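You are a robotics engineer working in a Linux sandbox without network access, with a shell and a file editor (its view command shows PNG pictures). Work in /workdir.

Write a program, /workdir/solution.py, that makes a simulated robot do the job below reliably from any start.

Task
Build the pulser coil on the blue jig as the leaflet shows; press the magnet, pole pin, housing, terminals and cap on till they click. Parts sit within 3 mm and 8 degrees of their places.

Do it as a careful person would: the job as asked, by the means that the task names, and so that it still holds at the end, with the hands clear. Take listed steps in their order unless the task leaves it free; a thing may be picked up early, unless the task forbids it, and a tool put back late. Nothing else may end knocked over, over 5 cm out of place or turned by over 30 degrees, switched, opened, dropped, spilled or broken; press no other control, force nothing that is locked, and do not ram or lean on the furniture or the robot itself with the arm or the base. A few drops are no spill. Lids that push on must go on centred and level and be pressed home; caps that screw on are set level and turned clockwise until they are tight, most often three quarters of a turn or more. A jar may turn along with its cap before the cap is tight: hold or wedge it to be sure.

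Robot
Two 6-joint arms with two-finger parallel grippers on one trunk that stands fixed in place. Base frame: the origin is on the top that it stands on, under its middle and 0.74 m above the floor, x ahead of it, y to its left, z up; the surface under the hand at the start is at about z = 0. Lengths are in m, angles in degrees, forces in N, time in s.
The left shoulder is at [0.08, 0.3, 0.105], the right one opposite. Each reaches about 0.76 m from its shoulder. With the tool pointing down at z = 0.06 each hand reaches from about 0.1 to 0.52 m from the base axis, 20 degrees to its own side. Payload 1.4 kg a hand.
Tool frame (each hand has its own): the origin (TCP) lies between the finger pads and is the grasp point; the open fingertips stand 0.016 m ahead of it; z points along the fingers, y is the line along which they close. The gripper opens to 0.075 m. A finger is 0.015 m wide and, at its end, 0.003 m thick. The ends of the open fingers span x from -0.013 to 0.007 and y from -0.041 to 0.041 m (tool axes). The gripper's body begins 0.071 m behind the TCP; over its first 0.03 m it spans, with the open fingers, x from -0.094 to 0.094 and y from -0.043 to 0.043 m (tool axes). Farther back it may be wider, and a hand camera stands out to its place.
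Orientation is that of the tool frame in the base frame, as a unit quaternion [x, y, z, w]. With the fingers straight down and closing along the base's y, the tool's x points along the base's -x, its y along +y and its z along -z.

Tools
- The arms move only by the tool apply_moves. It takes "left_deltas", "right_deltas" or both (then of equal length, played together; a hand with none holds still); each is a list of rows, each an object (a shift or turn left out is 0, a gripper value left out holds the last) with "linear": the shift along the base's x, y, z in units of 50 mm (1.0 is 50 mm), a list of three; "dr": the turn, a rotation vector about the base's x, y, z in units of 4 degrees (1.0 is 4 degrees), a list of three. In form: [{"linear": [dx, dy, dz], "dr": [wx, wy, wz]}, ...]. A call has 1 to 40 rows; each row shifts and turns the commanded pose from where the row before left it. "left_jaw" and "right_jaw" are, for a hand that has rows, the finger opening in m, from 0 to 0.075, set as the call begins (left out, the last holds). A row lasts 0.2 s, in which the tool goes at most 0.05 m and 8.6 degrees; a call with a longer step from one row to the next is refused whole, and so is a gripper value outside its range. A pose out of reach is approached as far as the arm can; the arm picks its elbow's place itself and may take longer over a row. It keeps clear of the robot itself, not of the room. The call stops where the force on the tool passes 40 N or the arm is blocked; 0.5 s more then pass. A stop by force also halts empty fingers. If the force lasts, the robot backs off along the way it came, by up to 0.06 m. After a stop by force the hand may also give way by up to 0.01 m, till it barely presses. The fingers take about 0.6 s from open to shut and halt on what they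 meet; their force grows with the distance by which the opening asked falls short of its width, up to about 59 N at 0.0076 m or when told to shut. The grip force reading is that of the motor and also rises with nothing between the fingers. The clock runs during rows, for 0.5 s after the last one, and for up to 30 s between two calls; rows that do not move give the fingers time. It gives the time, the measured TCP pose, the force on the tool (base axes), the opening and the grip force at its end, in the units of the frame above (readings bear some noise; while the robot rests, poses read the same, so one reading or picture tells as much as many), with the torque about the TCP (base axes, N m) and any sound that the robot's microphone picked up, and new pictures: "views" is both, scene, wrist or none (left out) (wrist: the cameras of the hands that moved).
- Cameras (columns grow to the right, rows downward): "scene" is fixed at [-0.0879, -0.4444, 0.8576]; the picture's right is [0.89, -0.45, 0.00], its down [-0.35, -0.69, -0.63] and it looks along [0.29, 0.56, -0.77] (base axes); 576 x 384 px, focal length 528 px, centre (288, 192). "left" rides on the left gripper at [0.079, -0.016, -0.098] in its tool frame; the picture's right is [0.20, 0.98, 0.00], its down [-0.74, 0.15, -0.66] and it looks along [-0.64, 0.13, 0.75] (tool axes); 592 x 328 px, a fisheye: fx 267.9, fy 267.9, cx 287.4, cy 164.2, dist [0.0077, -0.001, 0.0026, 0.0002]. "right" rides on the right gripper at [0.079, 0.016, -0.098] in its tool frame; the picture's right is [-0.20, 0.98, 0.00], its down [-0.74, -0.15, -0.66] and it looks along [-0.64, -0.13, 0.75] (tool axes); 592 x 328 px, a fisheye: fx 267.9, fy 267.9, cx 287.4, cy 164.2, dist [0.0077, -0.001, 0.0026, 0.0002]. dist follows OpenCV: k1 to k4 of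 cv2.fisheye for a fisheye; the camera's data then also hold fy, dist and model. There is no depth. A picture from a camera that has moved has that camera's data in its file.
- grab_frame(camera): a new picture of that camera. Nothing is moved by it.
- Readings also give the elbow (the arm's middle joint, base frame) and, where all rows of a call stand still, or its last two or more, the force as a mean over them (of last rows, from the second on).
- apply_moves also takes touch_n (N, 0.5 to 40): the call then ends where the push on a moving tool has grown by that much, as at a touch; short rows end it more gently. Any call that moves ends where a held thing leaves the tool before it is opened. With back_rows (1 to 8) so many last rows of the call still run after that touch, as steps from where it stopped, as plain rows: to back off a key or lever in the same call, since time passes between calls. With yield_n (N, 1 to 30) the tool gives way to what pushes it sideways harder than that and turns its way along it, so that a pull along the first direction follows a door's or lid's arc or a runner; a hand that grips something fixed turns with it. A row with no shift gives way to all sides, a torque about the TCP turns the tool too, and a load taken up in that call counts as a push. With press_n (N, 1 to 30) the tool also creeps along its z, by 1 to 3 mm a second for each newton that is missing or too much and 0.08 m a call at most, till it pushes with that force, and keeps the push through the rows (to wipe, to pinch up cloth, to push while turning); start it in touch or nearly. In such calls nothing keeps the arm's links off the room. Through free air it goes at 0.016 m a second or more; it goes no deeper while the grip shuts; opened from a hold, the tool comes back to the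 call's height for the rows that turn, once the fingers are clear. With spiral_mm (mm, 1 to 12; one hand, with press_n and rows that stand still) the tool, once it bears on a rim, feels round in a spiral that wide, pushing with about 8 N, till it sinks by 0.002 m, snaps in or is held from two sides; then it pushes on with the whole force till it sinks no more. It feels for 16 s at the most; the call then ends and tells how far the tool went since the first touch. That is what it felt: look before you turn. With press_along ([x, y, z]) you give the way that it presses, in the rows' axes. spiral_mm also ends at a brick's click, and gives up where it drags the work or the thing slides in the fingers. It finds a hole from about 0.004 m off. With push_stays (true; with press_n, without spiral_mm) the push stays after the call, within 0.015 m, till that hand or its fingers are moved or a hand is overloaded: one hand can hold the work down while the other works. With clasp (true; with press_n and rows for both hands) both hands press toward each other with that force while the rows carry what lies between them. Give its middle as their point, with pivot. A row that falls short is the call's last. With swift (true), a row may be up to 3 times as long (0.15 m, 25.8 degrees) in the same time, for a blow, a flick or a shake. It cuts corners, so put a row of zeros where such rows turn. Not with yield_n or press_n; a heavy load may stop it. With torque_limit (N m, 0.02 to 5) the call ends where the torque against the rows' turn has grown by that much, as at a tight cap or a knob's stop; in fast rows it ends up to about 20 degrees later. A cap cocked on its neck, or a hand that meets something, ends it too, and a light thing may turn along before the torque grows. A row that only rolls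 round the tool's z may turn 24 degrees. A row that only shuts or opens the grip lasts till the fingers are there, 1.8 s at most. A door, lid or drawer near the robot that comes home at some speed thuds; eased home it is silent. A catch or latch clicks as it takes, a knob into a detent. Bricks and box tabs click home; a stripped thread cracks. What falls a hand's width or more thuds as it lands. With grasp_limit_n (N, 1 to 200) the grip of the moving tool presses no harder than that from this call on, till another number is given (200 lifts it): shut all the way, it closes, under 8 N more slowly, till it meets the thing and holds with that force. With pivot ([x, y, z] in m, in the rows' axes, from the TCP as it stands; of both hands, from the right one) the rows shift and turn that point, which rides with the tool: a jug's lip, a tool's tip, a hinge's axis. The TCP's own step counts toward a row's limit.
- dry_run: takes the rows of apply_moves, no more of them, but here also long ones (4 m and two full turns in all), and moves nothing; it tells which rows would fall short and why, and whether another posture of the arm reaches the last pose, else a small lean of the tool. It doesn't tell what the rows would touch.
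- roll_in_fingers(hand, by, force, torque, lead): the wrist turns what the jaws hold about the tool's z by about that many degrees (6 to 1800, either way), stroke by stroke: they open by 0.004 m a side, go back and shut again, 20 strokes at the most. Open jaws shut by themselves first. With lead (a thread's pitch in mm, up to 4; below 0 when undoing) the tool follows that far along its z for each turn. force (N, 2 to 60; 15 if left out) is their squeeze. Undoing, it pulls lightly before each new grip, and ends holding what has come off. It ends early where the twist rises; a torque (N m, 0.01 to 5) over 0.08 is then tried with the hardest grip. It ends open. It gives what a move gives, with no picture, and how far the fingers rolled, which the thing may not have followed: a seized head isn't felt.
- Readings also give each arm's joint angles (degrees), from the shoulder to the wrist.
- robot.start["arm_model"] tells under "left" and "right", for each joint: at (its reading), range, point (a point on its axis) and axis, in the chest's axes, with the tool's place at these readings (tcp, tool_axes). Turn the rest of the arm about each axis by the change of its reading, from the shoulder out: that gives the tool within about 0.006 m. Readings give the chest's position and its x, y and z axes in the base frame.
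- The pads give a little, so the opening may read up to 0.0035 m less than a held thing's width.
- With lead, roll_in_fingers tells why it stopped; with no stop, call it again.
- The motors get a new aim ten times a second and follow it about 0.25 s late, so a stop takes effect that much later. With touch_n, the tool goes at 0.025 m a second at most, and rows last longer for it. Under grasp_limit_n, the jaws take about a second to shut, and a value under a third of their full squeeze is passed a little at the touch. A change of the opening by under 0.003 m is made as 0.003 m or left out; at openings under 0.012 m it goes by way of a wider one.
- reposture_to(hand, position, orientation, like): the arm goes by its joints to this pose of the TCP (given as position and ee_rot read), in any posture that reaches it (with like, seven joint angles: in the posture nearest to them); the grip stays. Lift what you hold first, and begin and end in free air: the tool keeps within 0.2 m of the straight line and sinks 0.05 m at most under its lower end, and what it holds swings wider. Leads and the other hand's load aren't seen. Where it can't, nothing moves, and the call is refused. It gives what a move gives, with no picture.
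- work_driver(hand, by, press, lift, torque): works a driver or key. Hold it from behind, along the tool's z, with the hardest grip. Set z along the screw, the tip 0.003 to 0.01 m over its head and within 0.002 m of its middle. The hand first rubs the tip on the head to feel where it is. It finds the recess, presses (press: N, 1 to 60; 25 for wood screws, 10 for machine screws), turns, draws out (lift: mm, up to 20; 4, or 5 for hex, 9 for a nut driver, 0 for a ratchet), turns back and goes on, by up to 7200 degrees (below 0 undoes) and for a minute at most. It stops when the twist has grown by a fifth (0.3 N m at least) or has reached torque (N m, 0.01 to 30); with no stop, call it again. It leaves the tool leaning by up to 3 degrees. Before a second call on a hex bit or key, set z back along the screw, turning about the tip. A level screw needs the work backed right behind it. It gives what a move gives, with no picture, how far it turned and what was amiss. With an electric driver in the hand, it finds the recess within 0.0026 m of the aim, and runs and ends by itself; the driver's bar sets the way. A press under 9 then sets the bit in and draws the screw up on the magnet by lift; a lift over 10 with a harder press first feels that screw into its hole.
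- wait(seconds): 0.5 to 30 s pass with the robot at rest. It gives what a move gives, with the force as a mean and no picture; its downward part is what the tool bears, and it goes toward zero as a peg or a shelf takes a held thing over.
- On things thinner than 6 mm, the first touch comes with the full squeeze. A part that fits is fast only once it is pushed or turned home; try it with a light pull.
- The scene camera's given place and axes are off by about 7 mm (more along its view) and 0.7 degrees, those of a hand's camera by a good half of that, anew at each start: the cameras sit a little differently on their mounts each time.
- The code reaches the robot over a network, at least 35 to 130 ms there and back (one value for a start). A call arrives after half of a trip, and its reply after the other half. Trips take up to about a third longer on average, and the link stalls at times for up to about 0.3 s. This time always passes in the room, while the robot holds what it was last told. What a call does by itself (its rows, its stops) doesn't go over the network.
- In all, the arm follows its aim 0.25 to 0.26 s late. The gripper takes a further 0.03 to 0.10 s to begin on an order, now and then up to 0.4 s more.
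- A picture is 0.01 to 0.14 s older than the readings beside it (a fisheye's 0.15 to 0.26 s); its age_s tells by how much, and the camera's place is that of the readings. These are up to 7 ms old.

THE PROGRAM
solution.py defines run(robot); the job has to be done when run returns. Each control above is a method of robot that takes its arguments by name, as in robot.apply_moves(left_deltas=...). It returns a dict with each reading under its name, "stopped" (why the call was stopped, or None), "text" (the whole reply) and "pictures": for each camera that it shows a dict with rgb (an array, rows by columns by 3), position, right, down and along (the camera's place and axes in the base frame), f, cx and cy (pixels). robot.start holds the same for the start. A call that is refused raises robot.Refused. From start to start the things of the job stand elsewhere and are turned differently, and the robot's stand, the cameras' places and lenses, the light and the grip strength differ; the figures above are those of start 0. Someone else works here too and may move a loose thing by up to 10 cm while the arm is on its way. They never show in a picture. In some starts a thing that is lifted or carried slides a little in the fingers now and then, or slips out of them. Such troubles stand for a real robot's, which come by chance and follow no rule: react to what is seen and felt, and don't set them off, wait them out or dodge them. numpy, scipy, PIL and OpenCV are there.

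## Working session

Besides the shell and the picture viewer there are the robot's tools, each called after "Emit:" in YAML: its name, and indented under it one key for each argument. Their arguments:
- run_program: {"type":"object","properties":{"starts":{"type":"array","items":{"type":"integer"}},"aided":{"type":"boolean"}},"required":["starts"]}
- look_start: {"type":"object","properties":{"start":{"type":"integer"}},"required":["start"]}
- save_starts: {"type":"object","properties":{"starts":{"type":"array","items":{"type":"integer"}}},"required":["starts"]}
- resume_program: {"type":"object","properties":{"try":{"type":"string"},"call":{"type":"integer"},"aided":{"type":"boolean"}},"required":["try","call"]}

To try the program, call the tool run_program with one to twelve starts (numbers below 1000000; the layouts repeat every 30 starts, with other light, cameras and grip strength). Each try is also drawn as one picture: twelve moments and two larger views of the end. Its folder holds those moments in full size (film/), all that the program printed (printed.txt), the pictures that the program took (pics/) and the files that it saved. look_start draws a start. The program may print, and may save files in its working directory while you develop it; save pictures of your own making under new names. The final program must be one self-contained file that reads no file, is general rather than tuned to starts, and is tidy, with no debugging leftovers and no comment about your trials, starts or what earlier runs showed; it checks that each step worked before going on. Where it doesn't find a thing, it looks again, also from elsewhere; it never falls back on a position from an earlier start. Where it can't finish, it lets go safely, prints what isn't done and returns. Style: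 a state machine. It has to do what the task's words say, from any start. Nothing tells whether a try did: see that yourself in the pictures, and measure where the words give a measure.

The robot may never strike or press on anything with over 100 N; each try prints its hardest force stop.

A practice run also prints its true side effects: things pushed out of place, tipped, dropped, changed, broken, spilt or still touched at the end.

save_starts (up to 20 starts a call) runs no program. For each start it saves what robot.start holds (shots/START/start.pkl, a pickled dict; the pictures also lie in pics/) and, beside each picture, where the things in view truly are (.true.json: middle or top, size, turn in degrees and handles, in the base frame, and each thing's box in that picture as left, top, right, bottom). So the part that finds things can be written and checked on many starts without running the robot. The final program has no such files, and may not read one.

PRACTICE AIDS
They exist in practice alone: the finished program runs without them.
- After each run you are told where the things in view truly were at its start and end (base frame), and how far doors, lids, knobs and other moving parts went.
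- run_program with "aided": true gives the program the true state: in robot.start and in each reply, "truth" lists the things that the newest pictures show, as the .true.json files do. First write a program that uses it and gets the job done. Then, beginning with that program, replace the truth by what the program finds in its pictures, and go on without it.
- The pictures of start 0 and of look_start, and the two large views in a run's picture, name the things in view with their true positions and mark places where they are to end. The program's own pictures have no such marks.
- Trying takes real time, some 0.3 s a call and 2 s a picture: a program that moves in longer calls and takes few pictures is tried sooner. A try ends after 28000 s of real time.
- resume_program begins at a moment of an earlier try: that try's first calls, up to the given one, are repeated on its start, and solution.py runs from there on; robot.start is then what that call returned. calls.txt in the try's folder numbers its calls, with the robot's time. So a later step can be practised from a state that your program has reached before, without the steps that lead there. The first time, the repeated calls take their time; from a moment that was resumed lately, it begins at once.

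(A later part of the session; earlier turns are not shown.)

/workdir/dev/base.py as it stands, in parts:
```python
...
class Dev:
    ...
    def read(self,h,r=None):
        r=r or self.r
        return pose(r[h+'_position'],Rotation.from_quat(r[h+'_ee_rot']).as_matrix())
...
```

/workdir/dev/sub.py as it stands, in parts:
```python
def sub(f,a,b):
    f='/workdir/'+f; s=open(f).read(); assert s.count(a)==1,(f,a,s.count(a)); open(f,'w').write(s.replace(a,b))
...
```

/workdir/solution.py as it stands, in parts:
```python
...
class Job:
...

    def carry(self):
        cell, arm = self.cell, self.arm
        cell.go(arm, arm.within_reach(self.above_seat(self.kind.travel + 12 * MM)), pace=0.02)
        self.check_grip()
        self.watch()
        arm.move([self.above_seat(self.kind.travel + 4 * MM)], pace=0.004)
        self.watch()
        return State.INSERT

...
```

```bash
cd /workdir && cat src/e_arm.py src/f_cell.py
```

```text
# -------------------------------------------------------------------------------- the arms

class Setback(Exception):
    """A step didn't work out."""


class Link:
    """The robot, its latest reply and the clicks that it has heard."""

    def __init__(self, robot):
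        self.robot, self.reply, self.clicks = robot, robot.start, 0

    def call(self, control, **arguments):
        try:
            reply = getattr(self.robot, control)(**arguments)
        except self.robot.Refused as refusal:
            raise Setback(f"the robot refused: {refusal}") from refusal
        self.clicks += any(line.startswith("heard") and ("snap" in line or "click" in line)
                           for line in reply["text"].splitlines())
        if control == "apply_moves":
            self.reply = reply
        return reply


class Arm:
    """One arm. Its methods take and give true poses; only aim and reading are the motors' own."""

    PLAY = np.array([0.15, 0.04, 0.04, 0.2, 0.15, 0.15]) * DEG
    STIFFNESS = np.array([80, 80, 80, 10, 10, 10])  # N m for each radian

    def __init__(self, name, link, belief):
        self.name, self.link, self.belief = name, link, belief
        self.chain = Chain(link.reply["arm_model"][name], np.array(link.reply["chest position"]))
        self.side = np.sign(self.chain.foot[1])
        self.keys = self.offsets, self.play, self.bend = [(name, k) for k in ("offsets", "play", "bend")]
        belief.reset(self.offsets, np.array([1.2, 1.0, 1.2, 2.5, 1.2, 3.0]) * DEG)
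        belief.reset(self.play, self.PLAY)
        belief.reset(self.bend, spread(1.5, 0.4))
        self.aim = self.reading
        self.joints = self.chain.solve(self.reading)
        mount = inverse(self.reading) @ View(link.reply["pictures"][name]).pose
        self.camera = Thing(belief, mount, spread(3.2, 0.25), carrier=self)
        self.fingers = Thing(belief, np.eye(4), spread(0.01, 0.01), self.finger_shape(), self)
        self.held = None

    def value(self, what):
        return np.array(self.link.reply[f"{self.name}_{what}"])

    @property
    def reading(self):
        return pose(self.value("position"), Rotation.from_quat(self.value("ee_rot")).as_matrix())

    @property
    def opening(self):
        return float(self.value("gripper_width"))

    @property
    def force(self):
        return self.value("ft_force")

    def finger_shape(self):
        return finger_shape(round(self.opening / MM, 1))

    def points(self):
        return hand_points(round(self.opening / MM), round(self.opening / MM))

    def pose(self):
        joints = self.joints + self.belief[self.offsets] + self.belief[self.play]
        return shifted(self.chain.forward(joints), self.belief[self.bend])

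    def motor_joints(self, goal):
        joints = self.chain.solve(shifted(goal, -self.belief[self.bend]))
        return None if joints is None else joints - self.belief[self.offsets] - self.belief[self.play]

    def room(self, goal):
        return self.chain.room(self.motor_joints(goal))

    def within_reach(self, goal):
        """The goal, leaning away from the shoulder as little as the joints need."""
        axis = np.cross(unit((goal[:3, 3] - self.chain.foot) * [1, 1, 0]), UP)
        for lean in np.arange(0, 60, 2) * DEG:
            leaning = shifted(goal, np.r_[0, 0, 0, axis * lean])
            if self.room(leaning) > 2.5 * DEG:
                return leaning
        raise Setback(f"the {self.name} hand can't reach {goal[:3, 3].round(3)}")

    def aim_for(self, goal):
        joints = self.motor_joints(goal)
        if self.chain.room(joints) < 0:
            raise Setback(f"the {self.name} hand can't reach {goal[:3, 3].round(3)}")
        return self.chain.forward(joints)

    def rows(self, aims, pace):
        """The steps that lead through these aims, at most pace a row."""
        steps, last = [], self.aim
        for aim in aims:
            step = gap(last, aim)
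            count = int(max(norm(step[:3]) / pace, norm(step[3:]) / (8 * DEG))) + 1
            steps += [step / count] * count
            last = aim
        return steps

    def deltas(self, steps):
        return {f"{self.name}_deltas": [{"linear": (s[:3] / 0.05).tolist(), "dr": (s[3:] / (4 * DEG)).tolist()}
                                        for s in steps]}

    def send(self, aims, pace=0.03, rest=0, jaw=None, **options):
        """Lead the motors through these aims. False if the arm was stopped on the way."""
        steps = self.rows(aims, pace) + [np.zeros(6)] * rest
        if jaw is not None:
            options[f"{self.name}_jaw"] = float(np.clip(jaw, 0, 0.075))
        for first in range(0, len(steps), 40):
            before = self.reading
            reply = self.link.call("apply_moves", **self.deltas(steps[first:first + 40]), **options)
            self.note_motion(before)
            if reply["stopped"] or "out of reach" in reply["text"] or "now the measured" in reply["text"]:
                self.aim = self.reading
                return False
        self.aim = aims[-1] if aims else self.aim
        return True

    def note_motion(self, before):
        """The farther the joints went, the less still holds of their play and the links' bend."""
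        joints = self.chain.solve(self.reading, self.value("joint angles")[Chain.MOVING] * DEG)
        moved = gap(before, self.reading)
        way = norm(moved[:3]) + 0.15 * norm(moved[3:])
        self.belief.fade(self.play, np.exp(-0.005 - way / 0.06 - np.abs(joints - self.joints) / (1.5 * DEG)))
        self.belief.fade(self.bend, np.exp(-way / 0.5))
        self.joints = joints
        self.fingers.shape = self.finger_shape()

    def move(self, goals, **options):
        if not self.send([self.aim_for(goal) for goal in goals], **options):
            raise Setback(f"the {self.name} arm was stopped on its way")

    def nudge(self, step, **options):
        return self.send([shifted(self.aim, step)], **options)

    def settle(self, goal, within, tries=6):
        """Creep up to a nearby goal against the joints' friction."""
        for _ in range(tries):
            error = gap(self.pose(), goal)
            if norm(error[:3]) < within and norm(error[3:]) < 0.8 * DEG:
                return
            self.nudge(error * np.repeat([0.8, 0.5], 3), pace=0.004)

    @property
    def lag(self):
        """How far the motors aim below the tool; it tells how hard the hand bears down."""
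        return self.reading[2, 3] - self.aim[2, 3]

    def lower(self, most):
        """Go down, by this much at most, till the hand bears lightly on something."""
        lowest = self.reading[2, 3] - most
        while self.reading[2, 3] > lowest:
            before = self.reading[2, 3]
            went = self.nudge(-UP * (7.5 * MM - min(self.lag, 5.5 * MM)), pace=0.002)
            if not went or before - self.reading[2, 3] < 0.8 * MM:
                return True
        return False

    def push(self, joints, point, force):
        """Aim the soft joints beyond these angles, so that the hand presses straight down at point."""
        load = -UP * force
        torques = self.chain.motion(joints)[1] @ np.r_[load, np.cross(point - self.pose()[:3, 3], load)]
        return self.send([self.chain.forward(joints + torques / self.STIFFNESS)], pace=0.004, rest=1)

    def set_jaw(self, opening, **options):
        self.send([], rest=3, jaw=opening, **options)

    def route(self, goal, height):
        """Poses that lead straight up, round the shoulder at this height, and down to the goal."""
        def polar(a):
            out = (a[:3, 3] - self.chain.foot)[:2]
            twist = turn_vector(hand_pose(0 * UP, bearing(out))[:3, :3].T @ a[:3, :3])
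            return np.r_[bearing(out), norm(out), a[2, 3], twist]

        def cartesian(p):
            position = self.chain.foot + [p[1] * np.cos(p[0]), p[1] * np.sin(p[0]), p[2]]
            return hand_pose(position, p[0]) @ pose(rotation=turn(p[3:]))

        corners = np.array([polar(a) for a in (self.pose(), self.pose(), goal, goal)])
        corners[1:3, 2] = np.maximum(corners[1:3, 2], height)
        poses = []
        for a, b in zip(corners, corners[1:]):
            count = int(np.ceil(norm((b - a) * [0.3, 1, 1, 0.2, 0.2, 0.2]) / 0.026))
            poses += [cartesian(p) for p in np.linspace(a, b, count + 1)[1:]]
        return [self.within_reach(a) for a in poses[:-1]] + [goal]

    def may_reach(self, goal):
        """Whether the robot's own check lets the arm go there without meeting itself."""
        route = self.route(goal, 0.1)
        aims = [self.aim] + [self.aim_for(a) for a in route[::-len(route) // 40][::-1]]
        reply = self.link.call("dry_run", **self.deltas([gap(a, b) for a, b in zip(aims, aims[1:])]))
        return "short by" not in reply["text"]


# --------------------------------------------------------------------------- the workplace

@lru_cache(maxsize=32)
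def hand_points(narrow, wide):
    """Points on the hand, in tool axes, while its jaws go between two openings (mm)."""
    points = list(product(np.linspace(-94, 94, 11), np.linspace(-45, 45, 5), (-71, -120)))
    for z in (15, 11, 6, 0, -7, -15, -25, -36, -48, -60):
        back = np.interp(z, (-62, 15), (-72, -6.9))
        outer = wide / 2 + np.interp(z, (-62, -12, 15), (28, 7.6, 2.9))
        points += product(np.linspace(back, 6.4, 6), (-outer, -narrow / 2, narrow / 2, outer), [z])
    return np.array(points) * MM


class Cell:
    """The robot at its bench, and all that it knows of both."""

    def __init__(self, robot):
        self.link, self.belief = Link(robot), Belief()
        self.arms = [Arm(name, self.link, self.belief) for name in ("right", "left")]
        self.parked = set()
        self.jig = self.bench = None
        self.loose, self.built = [], []

    def photo(self, arm):
        view = View(self.link.call("grab_frame", camera=arm.name)["pictures"][arm.name])
        view.pose = arm.camera.pose()
        view.blockers = [(arm.fingers.shape, inverse(arm.camera.local()), 0.8 * MM)]
        return view

    def sight(self, arm, view, thing, least=0.3):
        """Look for a thing in a hand's new picture and, if it is there, learn from it."""
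        def where():
            return inverse(arm.camera.pose()) @ thing.pose()

        expected = where()
        rates = self.belief.rates(where, arm.camera.keys + thing.keys)
        ray, size = expected[:3, 3], np.ptp(thing.shape.points, axis=(0, 1)).max()
        blur = norm(ray) / view.focal[0] * 0.15
        noise = block_diag(np.eye(3) * blur ** 2 + np.outer(ray, ray) * (2.5 * blur / size) ** 2,
                           np.eye(3) * (4 * blur / size) ** 2)
        before = rates @ self.belief.cov @ rates.T + noise
        ways = np.linalg.cholesky(before).T
        back = inverse(arm.camera.pose())
        others = [t for t in (self.jig, arm.held, *self.built, *self.loose) if t and t is not thing]
        blockers = [(t.shape, back @ t.pose(), 0.6 * MM if t is arm.held else -0.3 * MM) for t in others]
        blockers = [b for b in blockers if norm(b[1][:3, 3] - ray) < 0.1] + view.blockers
        found = match(view.in_blue() if thing is self.jig else view, thing.shape, expected, ways,
                      [] if thing is arm.fingers else blockers)
        if not found or found.score < least or found.surprise > 60:
            return None
        after = ways.T @ np.linalg.solve(found.certainty + np.eye(6), ways)
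        self.belief.correct(rates, before, after, gap(expected, found.place))
        view.pose = arm.camera.pose()
        return found

    def touches(self, thing, corners, height):
        """Take in that the lowest of these corners of a thing is at this height."""
        def where():
            return pose(min(apply(thing.pose(), corners), key=lambda point: point[2]))

        rates = self.belief.rates(where, thing.keys)[2:3]
        self.belief.measure(rates, [height - where()[2, 3]], [0.4 * MM])

    def risk(self, tool, points, but=None):
        """A measure of how near points that ride on a tool come to anything: 3 for a touch."""
        wanted = 0.07 * np.maximum(FINGERTIP[0, 2] - points[:, 2], 0)
        points = apply(tool, points)
        gaps = self.bench.gaps(points, wanted)
        for thing in (self.jig, *self.built, *self.loose):
            place = thing.pose()
            if thing is not but and norm(place[:3, 3] - tool[:3, 3]) < 0.2:
                gaps.append((thing.shape.distance(apply(inverse(place), points)) - wanted).min())
        return 3 * np.exp(-np.array(gaps) / (2.5 * MM)).sum()

    def way(self, arm, goal):
        """The lowest route to a goal that keeps the hand and its load well clear."""
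        if not self.bench:
            return arm.route(goal, min(arm.pose()[2, 3], goal[2, 3]))
        points = hand_points(0, round(arm.opening / MM) + 5)
        if arm.held:
            points = np.r_[points, apply(arm.held.local(), arm.held.shape.corners)]
        routes = []
        for height in np.arange(0.075 if arm.held else 0.06, 0.16, 0.015):
            route = arm.route(goal, height)
            level = [a for a in route if a[2, 3] > height - MM]
            routes.append((max(self.risk(shifted(a, -UP * 8 * MM), points) for a in level), route))
            if routes[-1][0] < 0.1:
                break
        return min(routes, key=lambda r: r[0])[1]

    def go(self, arm, goal, **options):
        for other in self.arms:
            if other is not arm:
                self.park(other)
        self.parked.discard(arm)
        arm.move(self.way(arm, goal), rest=1, **options)

    def park(self, arm):
        if arm not in self.parked:
            out = arm.side * 12 * DEG
            goal = hand_pose(arm.chain.foot + towards(out) * 0.23 + UP * 0.14, out)
            arm.move(self.way(arm, arm.within_reach(goal)))
            self.parked.add(arm)

    def look_at(self, arm, point, distance, lean, swing=0.0, **options):
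        """A picture of a point from this far, just ahead of the fingertips; swing turns the hand."""
        tool = hand_pose(point, bearing(point - arm.chain.foot) - arm.side * swing, lean)
        camera = arm.camera.local()
        spot = apply(camera, unit(np.array([0, -0.22, 1])) * distance)
        self.go(arm, arm.within_reach(tool @ pose(-spot)), **options)
        return self.photo(arm)
```

```bash
cd /workdir && cat src/h_plan.py dev/aid.py dev/hooks.py dev/build.py dev/fake.py dev/u2.py dev/sub.py dev/show.py dev/d dev/replay.py dev/x.py
```

```text
# ------------------------------------------------------------------------ choosing a grip

@dataclass
class Plan:
    """How to take a part, and where to."""

    arm: Arm
    grip: np.ndarray  # the tool's pose in the part's frame
    width: float  # of the part between the fingers
    opening: float
    cost: float
    hold: np.ndarray = None  # the same grip in the frame that the part has on the jig
    spot: np.ndarray = None  # or else the tool's pose for setting it down on the bench


class Planner:
    """Finds a way to bring a part to its seat or, failing that, into a better pose on the bench."""

    LEANS = np.array([-36, -30, -20, -10, 0, 10, 20, 30, 36]) * DEG
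    TOO_RISKY = 9

    def __init__(self, cell, part, seat, failed):
        self.cell, self.part, self.seat, self.failed = cell, part, seat, failed
        self.kind, self.place = part.kind, part.pose()
        self.quarters = round(tilt_of(self.place) / (np.pi / 2))

    def best(self):
        grips = sorted(self.grips(), key=lambda plan: plan.cost)
        for finish in (self.to_seat, self.to_its_foot, self.to_free_spot):
            plans = (finish(grip) for grip in grips if self.can_take(grip))
            while some := list(islice(filter(None, plans), 16)):
                for plan in sorted(some, key=lambda plan: plan.cost):
                    end = plan.spot if plan.hold is None else self.seat @ plan.hold
                    if plan.arm.may_reach(self.place @ plan.grip) and plan.arm.may_reach(end):
                        return plan
        raise Setback("neither hand can take it where it lies")

    def grips(self):
        if self.kind.round and not self.quarters:
            axes = [towards(angle) for angle in np.arange(24) * 15 * DEG]
        else:
            axes = [axis for axis in (*np.eye(3), *-np.eye(3)) if abs(self.place[2, :3] @ axis) < 0.45]
        for axis, lean in product(axes, self.LEANS):
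            across = self.place[:3, :3] @ axis
            down = unit(across * across[2] - UP)
            rotation = np.c_[np.cross(across, down), across, down] @ turn(-ACROSS * lean)
            tool = self.place @ self.grip_at(self.place[:3, :3].T @ rotation)
            short = self.kind.shape.lowest(self.place) + 0.6 * MM - apply(tool, FINGERTIP)[:, 2].min()
            tool = shifted(tool, UP * max(short, 0))
            width = (*self.kind.size, self.kind.height)[np.abs(axis).argmax()]
            risk, opening = min((self.risk(tool, width, width + play * MM) + 12 / play - 1.2, width + play * MM)
                                for play in (10, 6.5, 4.5))
            for arm in self.cell.arms * int(risk < self.TOO_RISKY):
                repeats = sum(np.exp(-norm(gap(tool, other)[3:]) / 0.6) for other in self.failed)
                cost = risk + self.strain(arm, tool) + 2 * repeats + 0.3 * (width > self.kind.size[1])
                yield Plan(arm, inverse(self.place) @ tool, width, opening, cost)

    def grip_at(self, rotation):
        """The tool's pose in the part's frame when it is turned like this."""
        tips = FINGERTIP @ rotation.T
        onward = UP if rotation[2, 2] > 0.2 else -UP
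        position = (rotation[:, 2] * 7.8 * MM - tips.mean(0)) * [1, 1, 0]
        return pose(position + onward * (self.kind.height / 2 - self.kind.bare - (tips @ onward).max()), rotation)

    def risk(self, tool, narrow, wide):
        return self.cell.risk(tool, hand_points(round(narrow / MM), round(wide / MM)), self.part)

    @staticmethod
    def strain(arm, tool):
        """How awkward a pose is for an arm."""
        out = (tool[:3, 3] - arm.chain.foot)[:2]
        roll = wrapped(bearing(tool[:3, 1]) - bearing(out) - np.pi / 2)
        lean = np.arcsin(tool[2, 0])
        return (roll / 1.4) ** 2 + max(lean, -1.5 * lean) / 0.4 + ((norm(out) - 0.31) / 0.17) ** 2

    @staticmethod
    def can_lower(arm, tool, height):
        return all(arm.room(shifted(tool, UP * z)) > 3 * DEG for z in (0, height))

    def can_take(self, plan):
        return self.can_lower(plan.arm, self.place @ plan.grip, 0.035)

    def to_seat(self, plan):
        if plan.grip[2, 2] > -np.cos((62 if self.kind is TERMINAL else 40) * DEG):
            return None
        options = []
        for angle in np.arange(0, 360, 15 if self.kind.round else 180) * DEG:
            hold = pose(rotation=turn(UP * angle)) @ plan.grip
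            cost = self.strain(plan.arm, self.seat @ hold)
            if cost < 7:
                options.append((cost + self.risk(self.seat @ hold, plan.width, plan.width + 6 * MM), hold))
        for cost, hold in sorted(options, key=lambda option: option[0]):
            if cost < self.TOO_RISKY and self.can_lower(plan.arm, self.seat @ hold, self.kind.travel + 0.012):
                return replace(plan, hold=hold, cost=plan.cost + cost)
        return None

    def to_its_foot(self, plan):
        """Tip it so far that it falls a quarter turn nearer to upright. A terminal wouldn't stand."""
        return self.to_bench(plan, self.quarters - 1) if self.quarters and self.kind is not TERMINAL else None

    def to_free_spot(self, plan):
        return self.to_bench(plan, self.quarters)

    def to_bench(self, plan, quarters):
        options = []
        spot = self.free_spots[plan.arm]
        out = bearing(spot - plan.arm.chain.foot)
        for roll, lean in product(np.arange(-100, 101, 20) * DEG, self.LEANS):
            place = hand_pose(spot, out + roll, lean) @ inverse(plan.grip)
            askew = abs(tilt_of(place) - quarters * np.pi / 2)
            if askew < 30 * DEG:
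                tool = shifted(place, -UP * self.kind.shape.lowest(place)) @ plan.grip
                foot_outward = quarters % 2 * (1 - place[:3, 2] @ towards(out))
                options.append((askew / (5 * DEG) + 4 * foot_outward + self.strain(plan.arm, tool)
                                + self.risk(tool, plan.width, plan.width + 20 * MM), tool))
        for cost, tool in sorted(options, key=lambda option: option[0]):
            if self.can_lower(plan.arm, tool, 0.03):
                return replace(plan, spot=tool, cost=plan.cost + cost)
        return None

    @cached_property
    def free_spots(self):
        """For each arm, a handy spot of bare bench with much room around it."""
        spots, room = self.cell.bench.bare_spots()
        for thing in (self.cell.jig, *self.cell.loose):
            room = np.minimum(room, thing.shape.distance(apply(inverse(thing.pose()), spots)))
        return {arm: spots[(np.minimum(room, 0.06) - 0.2 * np.abs(norm(spots - arm.chain.foot) - 0.32)
                            - 0.2 * np.maximum(norm(spots - [0.22, 0, 0]) - 0.08, 0)).argmax()]
                for arm in self.cell.arms}


class TrueBench:
    def __init__(s, off):
        s.boards = [(pose(np.add(t['centre'], off), turn(UP * t['yaw'] * DEG)), np.array(t['size'][:2]) / 2) for t in REC.all if 'board' in t['name']]
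        s.foot = true_jig()[0] + .19 + off[0]
    def wood(s, p): return np.min([(np.abs(apply(inverse(a), p)[:, :2]) - h).max(1) for a, h in s.boards], 0)
    def gaps(s, p, w):
        return [((p[:, 2] - w) * 4).min(), np.maximum(s.wood(p) - w, (p[:, 2] - w - BOARD_TOP) * 4).min(), ((s.foot - p[:, 0]) * .87 + p[:, 2] * .5 - w).min()]
    def bare_spots(s):
        p = np.array([(x, y, 0) for x in np.arange(.1, .45, .01) for y in np.arange(-.3, .3, .01)])
        return p, np.minimum(s.wood(p), s.foot - p[:, 0])
def find_jig(self):
    c = self.cell
    c.jig = Thing(c.belief, pose(true_jig(), turn(UP * np.pi / 2)), spread((6, 6, .3), (.05, .05, .7)), jig_shape())
    return State.CALIBRATE
def found(self, views):
    c = self.cell; off = c.jig.pose()[:3, 3] - true_jig(); c.bench = TrueBench(off)
    for kind in dict(STEPS):
        for t in REC.all:
            if t['name'] == NAMES[kind.name]:
                c.loose.append(Thing(c.belief, pose(t['centre'] + off, turn(UP * t['yaw'] * DEG)), spread((3, 3, .5), (.2, .2, .01 if kind.round else 2)), kind.shape, kind=kind))
Job.find_jig, Job.found = find_jig, found


import pickle, time, traceback
np.set_printoptions(precision=1, suppress=True, linewidth=170)
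U = np.r_[[1e3] * 3, [57.3] * 3]
class Recorder:
    def __init__(self, robot):
        self.robot, self.start, self.Refused = robot, robot.start, robot.Refused
        self.log = [('start', {}, dict(robot.start))]; self.truth = robot.start.get('truth'); self.n = 0; self.all = list(self.truth or [])
    def __getattr__(self, name):
        def f(**kw):
            r = getattr(self.robot, name)(**kw)
            self.log.append((name, kw, dict(r))); self.n += 1
            if r.get('truth') and r.get('pictures'):
                self.truth = r['truth']
                self.all = [t for t in self.all if not any(u['name'] == t['name'] and (('terminal' not in t['name'] and 'plug' not in t['name']) or norm(np.subtract(u['centre'], t['centre'])) < .01) for u in self.truth)] + self.truth
            extra = [l for l in r['text'].split('\n') if not l.startswith(('left_', 'right_', 'chest', 'clock', 'stops so far', 'pictures')) and 'joints allow' not in l]
            if extra and (name != 'dry_run' or 'short by' in r['text']) and name != 'grab_frame': dbg('    ##', name, r.get('stopped') or '', ' | '.join(extra)[:300 if name != 'dry_run' else 120])
            return r
        return f
class Replay:
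    class Refused(Exception): pass
    class End(BaseException): pass
    def __init__(self, path):
        self.log = pickle.load(open(path, 'rb')); self.start = self.log[0][2]; self.i = 0
    def __getattr__(self, name):
        def f(**kw):
            self.i += 1
            if self.i >= len(self.log) or self.log[self.i][0] != name: raise Replay.End(f'{self.i} {name}')
            return self.log[self.i][2]
        return f
REC = JOB = None; LINES = []; SHOTS = []; LAST = [None]; VIEWS = []
def dbg(*a):
    LINES.append(f'[{REC.n}] ' + ' '.join(f'{x:.2f}' if isinstance(x, float) else ' '.join(str(x).split(' ')) for x in a))
NAMES = {'bracket': 'coil bracket', 'magnet': 'round magnet', 'pole pin': 'pole pin', 'bobbin': 'wound bobbin', 'housing': 'coil housing', 'terminal': 'green terminal', 'cap': 'red pole cap'}
def truth_of(kind, near):
    c = [t for t in REC.truth or [] if t['name'] == NAMES[kind.name]]
    return min(c, key=lambda t: norm(t['centre'] - near)) if c else None
def true_jig():
    yp = min([t for t in REC.all if t['name'] == 'yellow plug'], key=lambda t: t['centre'][1])['centre']
    return np.array([yp[0] - .061, yp[1] - .322, JIG_TOP])
_match = match
def match(view, shape, expected, ways, blockers, *a, **k):
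    m = _match(view, shape, expected, ways, blockers, *a, **k)
    LAST[0] = (m, expected, blockers)
    return m
_photo = Cell.photo
def photo(self, arm):
    v = _photo(self, arm); v.n = REC.n; VIEWS.append([v.n, v.pose, arm.opening, inverse(arm.camera.local()), STATE[0], JOB.kind.name if len(self.built) < 8 else ''])
    return v
Cell.photo = photo
_sight = Cell.sight
def sight(self, arm, view, thing, *a, **k):
    r = _sight(self, arm, view, thing, *a, **k)
    m, e, bl = LAST[0]; VIEWS[-1][1] = view.pose
    name = thing.kind.name if thing.kind else 'jig' if thing is self.jig else 'fingers'
    if m:
        s = ''
        if thing.kind:
            p = thing.pose(); t = truth_of(thing.kind, p[:3, 3]); j = self.jig.pose()[:3, 3]
            s = f' at {(p[:3, 3] - j * [1, 1, 0]) * 1e3} tilt {tilt_of(p) / DEG:.1f}' + (f" true {(t['centre'] - true_jig() * [1, 1, 0]) * 1e3} {t['tilt']}" if t else '')
        dbg(f'  {arm.name[0]} see', name, 'ok' if r else 'NO', f'sc {m.score:.2f} sh {m.share:.2f} su {m.surprise:.0f}', gap(view.pose @ e, view.pose @ m.place) * U, s)
        SHOTS.append((REC.n, getattr(view, 'n', 0), arm.name, name, bool(r), m.score, Outline(view, thing.shape, m.place, bl).at.astype(np.float32), m.place))
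    else: dbg(f'  {arm.name[0]} see', name, 'out of view')
    return r
Cell.sight = sight
STATE = ['']
def _wrap(cls, name, after=None, before=None):
    f = getattr(cls, name)
    def g(self, *a, **k):
        if before: before(self, *a, **k)
        try: r = f(self, *a, **k)
        except Setback as s:
            if before: dbg('!!! setback', s)
            raise
        if after: after(self, r, *a, **k)
        return r
    setattr(cls, name, g)
import io, zlib, base64
CKPT = {}; RESUME = None
class _P(pickle.Pickler):
    def persistent_id(self, o):
        if o is REC: return ('g', 'REC')
        if isinstance(o, type) and globals().get(o.__name__) is o and o.__module__ == __name__: return ('g', o.__name__)
        for i, (k, _) in enumerate(STEPS):
            if o is k: return ('k', i)
            if o is k.shape: return ('s', i)
        if isinstance(o, Shape): return ('j', 0) if JOB.cell.jig and o is JOB.cell.jig.shape else ('f', 0)
class _U(pickle.Unpickler):
    def persistent_load(self, p):
        return globals()[p[1]] if p[0] == 'g' else STEPS[p[1]][0] if p[0] == 'k' else STEPS[p[1]][0].shape if p[0] == 's' else jig_shape() if p[0] == 'j' else finger_shape(20)
def _save(n):
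    b = io.BytesIO(); _P(b).dump((n, JOB, REC.all)); CKPT[REC.n] = zlib.compress(b.getvalue())
def _enter(n):
    def f(self): STATE[0] = n; _save(n); dbg('==', n, self.kind.name if len(self.cell.built) < 8 else '', f'cpu {time.process_time():.0f}')
    return f
def _state(tag):
    j = JOB; a = j.arm
    dbg('   ', tag, 'off', j.off_seat() * U, 'F', a.force, 'lag', (gap(a.reading, a.aim) * U)[:3], 'w', a.opening * 1e3)
def install():
    for s in State:
        if hasattr(Job, s.name.lower()): _wrap(Job, s.name.lower(), before=_enter(s.name))
    _wrap(Arm, 'lower', lambda s, r, *a: _state('lowered') if STATE[0] != 'GRASP' else dbg('    floor', r, 'tips', apply(s.pose(), FINGERTIP)[:, 2] * 1e3, s.force, s.lag * 1e3))
    _wrap(Job, 'check_grip', lambda s, r: STATE[0] == 'GRASP' and dbg('    grip', s.arm.opening * 1e3, s.arm.value('gripper_force'), '' if s.arm.held else gap(s.part.pose() @ s.plan.grip, s.arm.pose()) * U))
    _wrap(Arm, 'push', lambda s, r, j, p, f: _state(f'push {f} {r}'))
    _wrap(Planner, 'best', lambda s, p: dbg('  plan', p.arm.name, 'at', s.place[:3, 3] * 1e3, 'tilt', round(tilt_of(s.place) / DEG), 'lean', round(np.arcsin((s.place @ p.grip)[2, 0]) / DEG), 'heading', round(bearing((s.place @ p.grip)[:3, 1]) / DEG - 90), 'w', round(p.width * 1e3), round(p.opening * 1e3), 'cost', float(p.cost), 'risk', float(s.risk(s.place @ p.grip, p.width, p.opening)),
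        *(('seat heading', round(bearing((s.seat @ p.hold)[:3, 1]) / DEG - 90)) if p.hold is not None else ('spot', p.spot[:3, 3] * 1e3, round(np.arcsin(p.spot[2, 0]) / DEG)))))
def run(robot):
    global REC, JOB
    REC = Recorder(robot); t0 = time.time(); install()
    try:
        if RESUME:
            n, JOB, REC.all = _U(io.BytesIO(zlib.decompress(base64.b64decode(RESUME)))).load()
            for a in JOB.cell.arms: a.fingers.shape = a.finger_shape()
            JOB.find_jig = lambda: (JOB.__dict__.pop('find_jig'), State[n])[1]
        else: JOB = Job(REC)
        JOB.run()
    except Exception: dbg(traceback.format_exc()); print(LINES[-1][-300:])
    finally:
        dbg(f'real {time.time() - t0:.0f} s cpu {time.process_time():.0f}')
        if not isinstance(robot, Replay): pickle.dump(REC.log, open('log.pkl', 'wb'))
        pickle.dump(CKPT, open('ckpt.pkl', 'wb'))
        pickle.dump(SHOTS, open('shots.pkl', 'wb')); pickle.dump((VIEWS, JOB.cell.jig and JOB.cell.jig.pose()), open('views.pkl', 'wb')); open('dbg.txt', 'w').write('\n'.join(LINES) + '\n')
# build.py [extra dev files...] [RUN:CALL]   -> solution.py (dev build);  build.py final -> plain program
import sys, glob, pickle, base64, os
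os.chdir('/workdir')
s = ''.join(open(f).read() for f in sorted(glob.glob('src/*.py')))
if sys.argv[1:] != ['final']:
    s += open('dev/hooks.py').read()
    for a in sys.argv[1:]:
        if ':' in a:
            run, n = a.split(':'); s += f"RESUME = {base64.b64encode(pickle.load(open(f'runs/{run}/ckpt.pkl', 'rb'))[int(n)])!r}\n"
        else: s += open(f'dev/{a}.py').read()
compile(s, 'solution.py', 'exec'); open('solution.py', 'w').write(s)
# kinematic stand-in to catch plain errors before a real run
import pickle, sys, os
os.chdir('/workdir/tmp'); exec(compile(open('/workdir/solution.py').read(), '/workdir/solution.py', 'exec'))
class Fake(Replay):
    def __init__(s, n):
        s.start = pickle.load(open(f'/workdir/runs/{n}/log.pkl', 'rb'))[0][2]; s.r = dict(s.start); s.r['text'] = ''
        s.cmd = {h: pose(s.r[h + '_position'], Rotation.from_quat(s.r[h + '_ee_rot']).as_matrix()) for h in ('left', 'right')}
    def apply_moves(s, **k):
        s.r = dict(s.r, stopped=None, text='')
        for h in s.cmd:
            for d in k.get(h + '_deltas', []): s.cmd[h] = shifted(s.cmd[h], np.r_[np.array(d['linear']) * .05, np.array(d['dr']) * 4 * DEG])
            p = s.cmd[h].copy()
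            if JOB.plan and JOB.arm.name == h and JOB.arm.held and STATE[0] in ('INSERT', 'PRESS'):
                p[2, 3] = max(p[2, 3], JOB.above_seat(0)[2, 3])
                if p[2, 3] - s.cmd[h][2, 3] > .02: s.r['text'] = 'heard: snap'
            s.r[h + '_position'] = p[:3, 3]; s.r[h + '_ee_rot'] = Rotation.from_matrix(p[:3, :3]).as_quat()
            q = [a for a in JOB.cell.arms if a.name == h][0].chain.solve(p); s.r[h + '_joint angles'] = np.insert(q / DEG, 2, 0)
            if h + '_jaw' in k: s.r[h + '_gripper_width'] = k[h + '_jaw'] or JOB.plan.width
        return s.r
    def grab_frame(s, camera): return s.r
    def dry_run(s, **k): return {'text': ''}
Cell.sight = lambda *a, **k: True
run(Fake(sys.argv[1]))
import pickle,glob,json,sys
for _f in sorted(glob.glob('/workdir/src/*.py')): exec(compile(open(_f).read(),_f,'exec'))
np.set_printoptions(precision=2,suppress=True,linewidth=170)
def crop(im,c,half,zoom,flip=True,gamma=1.0):
    M=np.array([[1/zoom,0,c[0]-half],[0,1/zoom,c[1]-half]])
    o=cv2.warpAffine(np.asarray(im).astype(np.uint8),M,(int(round(2*half*zoom)),)*2,flags=cv2.INTER_CUBIC|cv2.WARP_INVERSE_MAP)[...,::-1]
    if gamma!=1: o=(255*(o/255.)**gamma).astype(np.uint8)
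    return np.ascontiguousarray(o[::-1,::-1] if flip else o)
def sheet(ims,cols,path='/workdir/tmp/a.png'):
    ims=list(ims)
    while len(ims)%cols: ims.append(np.zeros_like(ims[0]))
    cv2.imwrite(path,np.vstack([np.hstack(ims[i:i+cols]) for i in range(0,len(ims),cols)]))
def loadlog(p): return pickle.load(open(f'/workdir/runs/{p}/log.pkl','rb'))
def sub(f,a,b):
    f='/workdir/'+f; s=open(f).read(); assert s.count(a)==1,(f,a,s.count(a)); open(f,'w').write(s.replace(a,b))
def between(f,a,z,b):
    f='/workdir/'+f; s=open(f).read(); assert s.count(a)==1,(f,a,s.count(a)); i=s.index(a); j=s.index(z,i+len(a)); open(f,'w').write(s[:i]+b+s[j:])
import sys, pickle, numpy as np, cv2
run = sys.argv[1]; ns = [int(a) for a in sys.argv[2].split(',')]
half = int(sys.argv[3]) if len(sys.argv) > 3 else 110
log = pickle.load(open(f'runs/{run}/log.pkl', 'rb')); shots = pickle.load(open(sys.argv[4] if len(sys.argv) > 4 else f'runs/{run}/shots.pkl', 'rb'))
size = 640 if len(ns) <= 2 else 500 if len(ns) <= 6 else 380
tiles = []
for n in ns:
    ss = [s for s in shots if s[1] == n]
    pic = list(log[n][2]['pictures'].values())[0]['rgb']
    main = [s for s in ss if s[3] not in ('jig', 'fingers')] or ss
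    c = main[0][6].reshape(-1, 2).mean(0) if main and half < 160 else np.array(pic.shape[1::-1]) / 2
    z = size / 2 / half
    M = np.array([[1 / z, 0, c[0] - half], [0, 1 / z, c[1] - half]])
    o = cv2.warpAffine(np.asarray(pic, np.uint8), M, (size, size), flags=cv2.INTER_CUBIC | cv2.WARP_INVERSE_MAP)[..., ::-1].copy()
    for k, s in enumerate(ss):
        col = [(0, 255, 0), (0, 255, 255), (255, 0, 255), (255, 255, 0)][k % 4] if s[4] else (0, 0, 255)
        for p in s[6][:, ::2].reshape(-1, 2):
            q = ((p - c + half) * z).round().astype(int)
            if 0 <= q.min() and q.max() < size: o[q[1], q[0]] = col
    o = np.ascontiguousarray(o[::-1, ::-1]); cv2.putText(o, str(n), (5, 18), 0, .6, (255, 255, 255), 2); tiles.append(o)
w = 2 if len(ns) in (2, 4) else 1 if len(ns) == 1 else 3 if len(ns) <= 6 else 4
while len(tiles) % w: tiles.append(0 * tiles[0])
cv2.imwrite('tmp/o.png', np.vstack([np.hstack(tiles[i:i + w]) for i in range(0, len(tiles), w)]))
#!/bin/bash
tr -s ' ' < /workdir/runs/$1/dbg.txt | sed 's/\[ /[/g; s/ \]/]/g' | cut -c1-${2:-170}
import sys, os
os.chdir('/workdir/tmp'); exec(compile(open('/workdir/solution.py').read(), '/workdir/solution.py', 'exec'))
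try: run(Replay(f'/workdir/runs/{sys.argv[1]}/log.pkl'))
except Replay.End as e: print('replay ended at', e)
def insert(self):
    arm = self.arm; self.clicks = self.cell.link.clicks
    for trial, off in enumerate(((0, 0), (1.5, 0), (0, -1.5), (-1.5, 1.5))):
        arm.settle(shifted(self.above_seat(self.kind.travel + 2 * MM), np.r_[off, 0] * MM), 0.5 * MM, 3)
        arm.nudge(-UP * 9 * MM, pace=.002); _state(f'trial {off}')
        for R in (2, 3, 4, 5, 6.5, 8, 10):
            c = shifted(arm.aim, -UP * (6.5 * MM - arm.lag))
            arm.send([shifted(c, towards(a) * R * MM * min(1, (17 - k) / 6, (k + 1) / 2)) for k, a in enumerate(np.arange(18) * np.pi / 3)], pace=.02); _state(f'stir {R}')
            if self.off_seat()[2] < 1.2 * MM: break
        self.watch(); _state('seen')
        if trial < 3: arm.nudge(UP * (arm.lag + 9 * MM), pace=.003)
    arm.push(arm.joints, self.part.pose()[:3, 3], 1)
    arm.set_jaw(.02); arm.nudge(UP * .012); self.watch()
    arm.send([], rest=6, jaw=0.0)
    arm.settle(shifted(self.above_seat(0), UP * .008), .0005, 3)
    arm.nudge(-UP * 9 * MM, pace=.002); _state('on top')
    j = arm.joints
    for f in (4, 8, 13, 18, 23, 28): arm.push(j, self.part.pose()[:3, 3], f)
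    arm.push(j, self.part.pose()[:3, 3], 1); arm.nudge(UP * .02)
    return State.END
Job.insert = insert
```

```bash
cd /workdir && python3 - <<'E'
exec(open('dev/sub.py').read())
sub('src/i_job.py','\n\n):\n','\n\n    def carry(self):\n')
E
python3 dev/build.py aid && time python3 dev/fake.py 007_start22 | tail -5; grep -c . tmp/dbg.txt; grep -E "==|!!!|Error" tmp/dbg.txt | tail -12; git init -q . 2>/dev/null; printf 'runs\nshots\ntmp\nstart0\n' > .gitignore; git add -A >/dev/null 2>&1; git -c user.name=a -c user.email=a@b commit -qm "wip" 2>&1 | tail -1
```

```text
312
[237] == GRASP terminal cpu 15
[247] == CARRY terminal cpu 16
[251] == INSERT terminal cpu 16
[255] == PRESS terminal cpu 17
[257] == RELEASE terminal cpu 17
[260] == INSPECT cap cpu 17
[264] == GRASP cap cpu 17
[280] == CARRY cap cpu 19
[284] == INSERT cap cpu 19
[287] == PRESS cap cpu 19
[290] == RELEASE cap cpu 19
[293] == FINISH  cpu 19
bash: line 67: git: command not found
real	0m19.755s
user	0m19.477s
sys	0m0.250s
```

Emit:
run_program:
  starts: [33,36,41]
  aided: true

```text
start 33: the program ran to its end; ended at 552 s after 442 calls; force stops 1, the hardest at 40 N; side effects: none; picture: runs/011_start33/film.png
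truly, at the start (base frame, m): coil bracket middle [0.449, -0.041, 0.006], turned 49.0 degrees; wound bobbin middle [0.227, 0.083, 0.007], turned -135.0 degrees; round magnet middle [0.407, 0.037, 0.005], turned -105.0 degrees; pole pin middle [0.425, 0.141, 0.022], turned -135.0 degrees; coil housing middle [0.289, -0.226, 0.024], turned 79.0 degrees; green terminal middle [0.323, 0.151, 0.022], turned 40.0 degrees; green terminal middle [0.479, -0.107, 0.013], turned -71.0 degrees; red pole cap middle [0.197, -0.002, 0.006], turned 22.0 degrees; yellow plug middle [0.401, 0.332, 0.007], turned -90.0 degrees; yellow plug middle [0.401, 0.388, 0.007], turned -90.0 degrees; long parts board middle [0.358, 0.205, 0.005], turned -91.0 degrees; short parts board middle [0.364, -0.199, 0.009], turned -95.0 degrees; yellow lead middle [0.285, 0.36, 0.003]; white plug middle [0.401, 0.452, 0.007], turned -90.0 degrees; white plug middle [0.401, 0.508, 0.007], turned -90.0 degrees; white lead middle [0.285, 0.48, 0.003]
truly, at the end (base frame, m): coil bracket middle [0.34, 0.01, 0.022], turned 90.0 degrees; pole pin middle [0.34, 0.01, 0.047], turned -149.0 degrees; coil housing middle [0.34, 0.01, 0.038], turned 90.0 degrees; green terminal middle [0.34, 0.025, 0.059], turned -13.0 degrees; green terminal middle [0.34, -0.006, 0.059], turned -74.0 degrees; red pole cap middle [0.34, 0.01, 0.061], turned 47.0 degrees; yellow lead middle [0.285, 0.36, 0.003]; yellow plug middle [0.401, 0.332, 0.007], turned -90.0 degrees; yellow plug middle [0.401, 0.388, 0.007], turned -90.0 degrees; white lead middle [0.285, 0.48, 0.003]; long parts board middle [0.358, 0.205, 0.005], turned -91.0 degrees; short parts board middle [0.364, -0.199, 0.009], turned -95.0 degrees; wiring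 chart middle [0.64, 0.6, 0.18], turned -90.0 degrees

start 36: the program ran to its end; ended at 153 s after 118 calls; force stops 0; side effects: pc magnet is still touched; picture: runs/011_start36/film.png
truly, at the start (base frame, m): coil bracket middle [0.273, 0.149, 0.015], turned -170.0 degrees; wound bobbin middle [0.433, -0.016, 0.007], turned -69.0 degrees; round magnet middle [0.39, 0.108, 0.014], turned -31.0 degrees; pole pin middle [0.492, 0.15, 0.013], turned -168.0 degrees; coil housing middle [0.275, -0.239, 0.024], turned -115.0 degrees; green terminal middle [0.477, 0.002, 0.013], turned 44.0 degrees; green terminal middle [0.383, -0.028, 0.013], turned 144.0 degrees; red pole cap middle [0.243, 0.007, 0.006], turned 165.0 degrees; yellow plug middle [0.401, 0.332, 0.007], turned -90.0 degrees; yellow plug middle [0.401, 0.388, 0.007], turned -90.0 degrees; yellow lead middle [0.285, 0.36, 0.003]; long parts board middle [0.323, 0.177, 0.005], turned -100.0 degrees; white plug middle [0.401, 0.452, 0.007], turned -90.0 degrees; short parts board middle [0.271, -0.187, 0.009], turned -75.0 degrees; white plug middle [0.401, 0.508, 0.007], turned -90.0 degrees; white lead middle [0.285, 0.48, 0.003]
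truly, at the end (base frame, m): coil bracket middle [0.34, 0.01, 0.022], turned 90.0 degrees; wound bobbin middle [0.433, -0.016, 0.007], turned -69.0 degrees; round magnet middle [0.3, 0.34, 0.126], turned 11.0 degrees; pole pin middle [0.492, 0.15, 0.013], turned -168.0 degrees; coil housing middle [0.275, -0.239, 0.024], turned -115.0 degrees; green terminal middle [0.477, 0.002, 0.013], turned 44.0 degrees; green terminal middle [0.383, -0.028, 0.013], turned 144.0 degrees; red pole cap middle [0.243, 0.007, 0.006], turned 165.0 degrees; yellow lead middle [0.285, 0.36, 0.003]; yellow plug middle [0.401, 0.332, 0.007], turned -90.0 degrees; short parts board middle [0.271, -0.187, 0.009], turned -75.0 degrees; long parts board middle [0.323, 0.177, 0.005], turned -100.0 degrees; green plug middle [0.401, 0.57, 0.006], turned -90.0 degrees; wiring chart middle [0.64, 0.6, 0.18], turned -90.0 degrees
magnet: it doesn't click

start 41: the program ran to its end; ended at 437 s after 329 calls; force stops 0; side effects: pc terminal is still touched; picture: runs/011_start41/film.png
truly, at the start (base frame, m): coil bracket middle [0.449, -0.03, 0.006], turned 47.0 degrees; wound bobbin middle [0.454, 0.078, 0.007], turned 79.0 degrees; round magnet middle [0.277, 0.14, 0.014], turned -87.0 degrees; pole pin middle [0.417, 0.051, 0.013], turned -6.0 degrees; coil housing middle [0.264, -0.225, 0.015], turned -22.0 degrees; green terminal middle [0.302, 0.041, 0.013], turned 57.0 degrees; green terminal middle [0.496, 0.124, 0.013], turned 98.0 degrees; red pole cap middle [0.495, 0.074, 0.006], turned -105.0 degrees; yellow plug middle [0.401, 0.332, 0.007], turned -90.0 degrees; yellow plug middle [0.401, 0.388, 0.007], turned -90.0 degrees; yellow lead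 middle [0.285, 0.36, 0.003]; white plug middle [0.401, 0.452, 0.007], turned -90.0 degrees; long parts board middle [0.296, 0.171, 0.005], turned -90.0 degrees; white plug middle [0.401, 0.508, 0.007], turned -90.0 degrees; white lead middle [0.285, 0.48, 0.003]; short parts board middle [0.218, -0.126, 0.009], turned -106.0 degrees
truly, at the end (base frame, m): coil bracket middle [0.34, 0.01, 0.022], turned 90.0 degrees; coil housing middle [0.34, 0.01, 0.038], turned -91.0 degrees; green terminal middle [0.28, 0.345, 0.122], turned 79.0 degrees; green terminal middle [0.496, 0.124, 0.013], turned 98.0 degrees; red pole cap middle [0.495, 0.074, 0.006], turned -105.0 degrees; yellow lead middle [0.285, 0.36, 0.003]; yellow plug middle [0.401, 0.332, 0.007], turned -90.0 degrees; white lead middle [0.285, 0.48, 0.003]; long parts board middle [0.296, 0.171, 0.005], turned -90.0 degrees; short parts board middle [0.218, -0.126, 0.009], turned -106.0 degrees; green plug middle [0.401, 0.57, 0.006], turned -90.0 degrees; wiring chart middle [0.64, 0.6, 0.18], turned -90.0 degrees
terminal: it doesn't go into its seat
```

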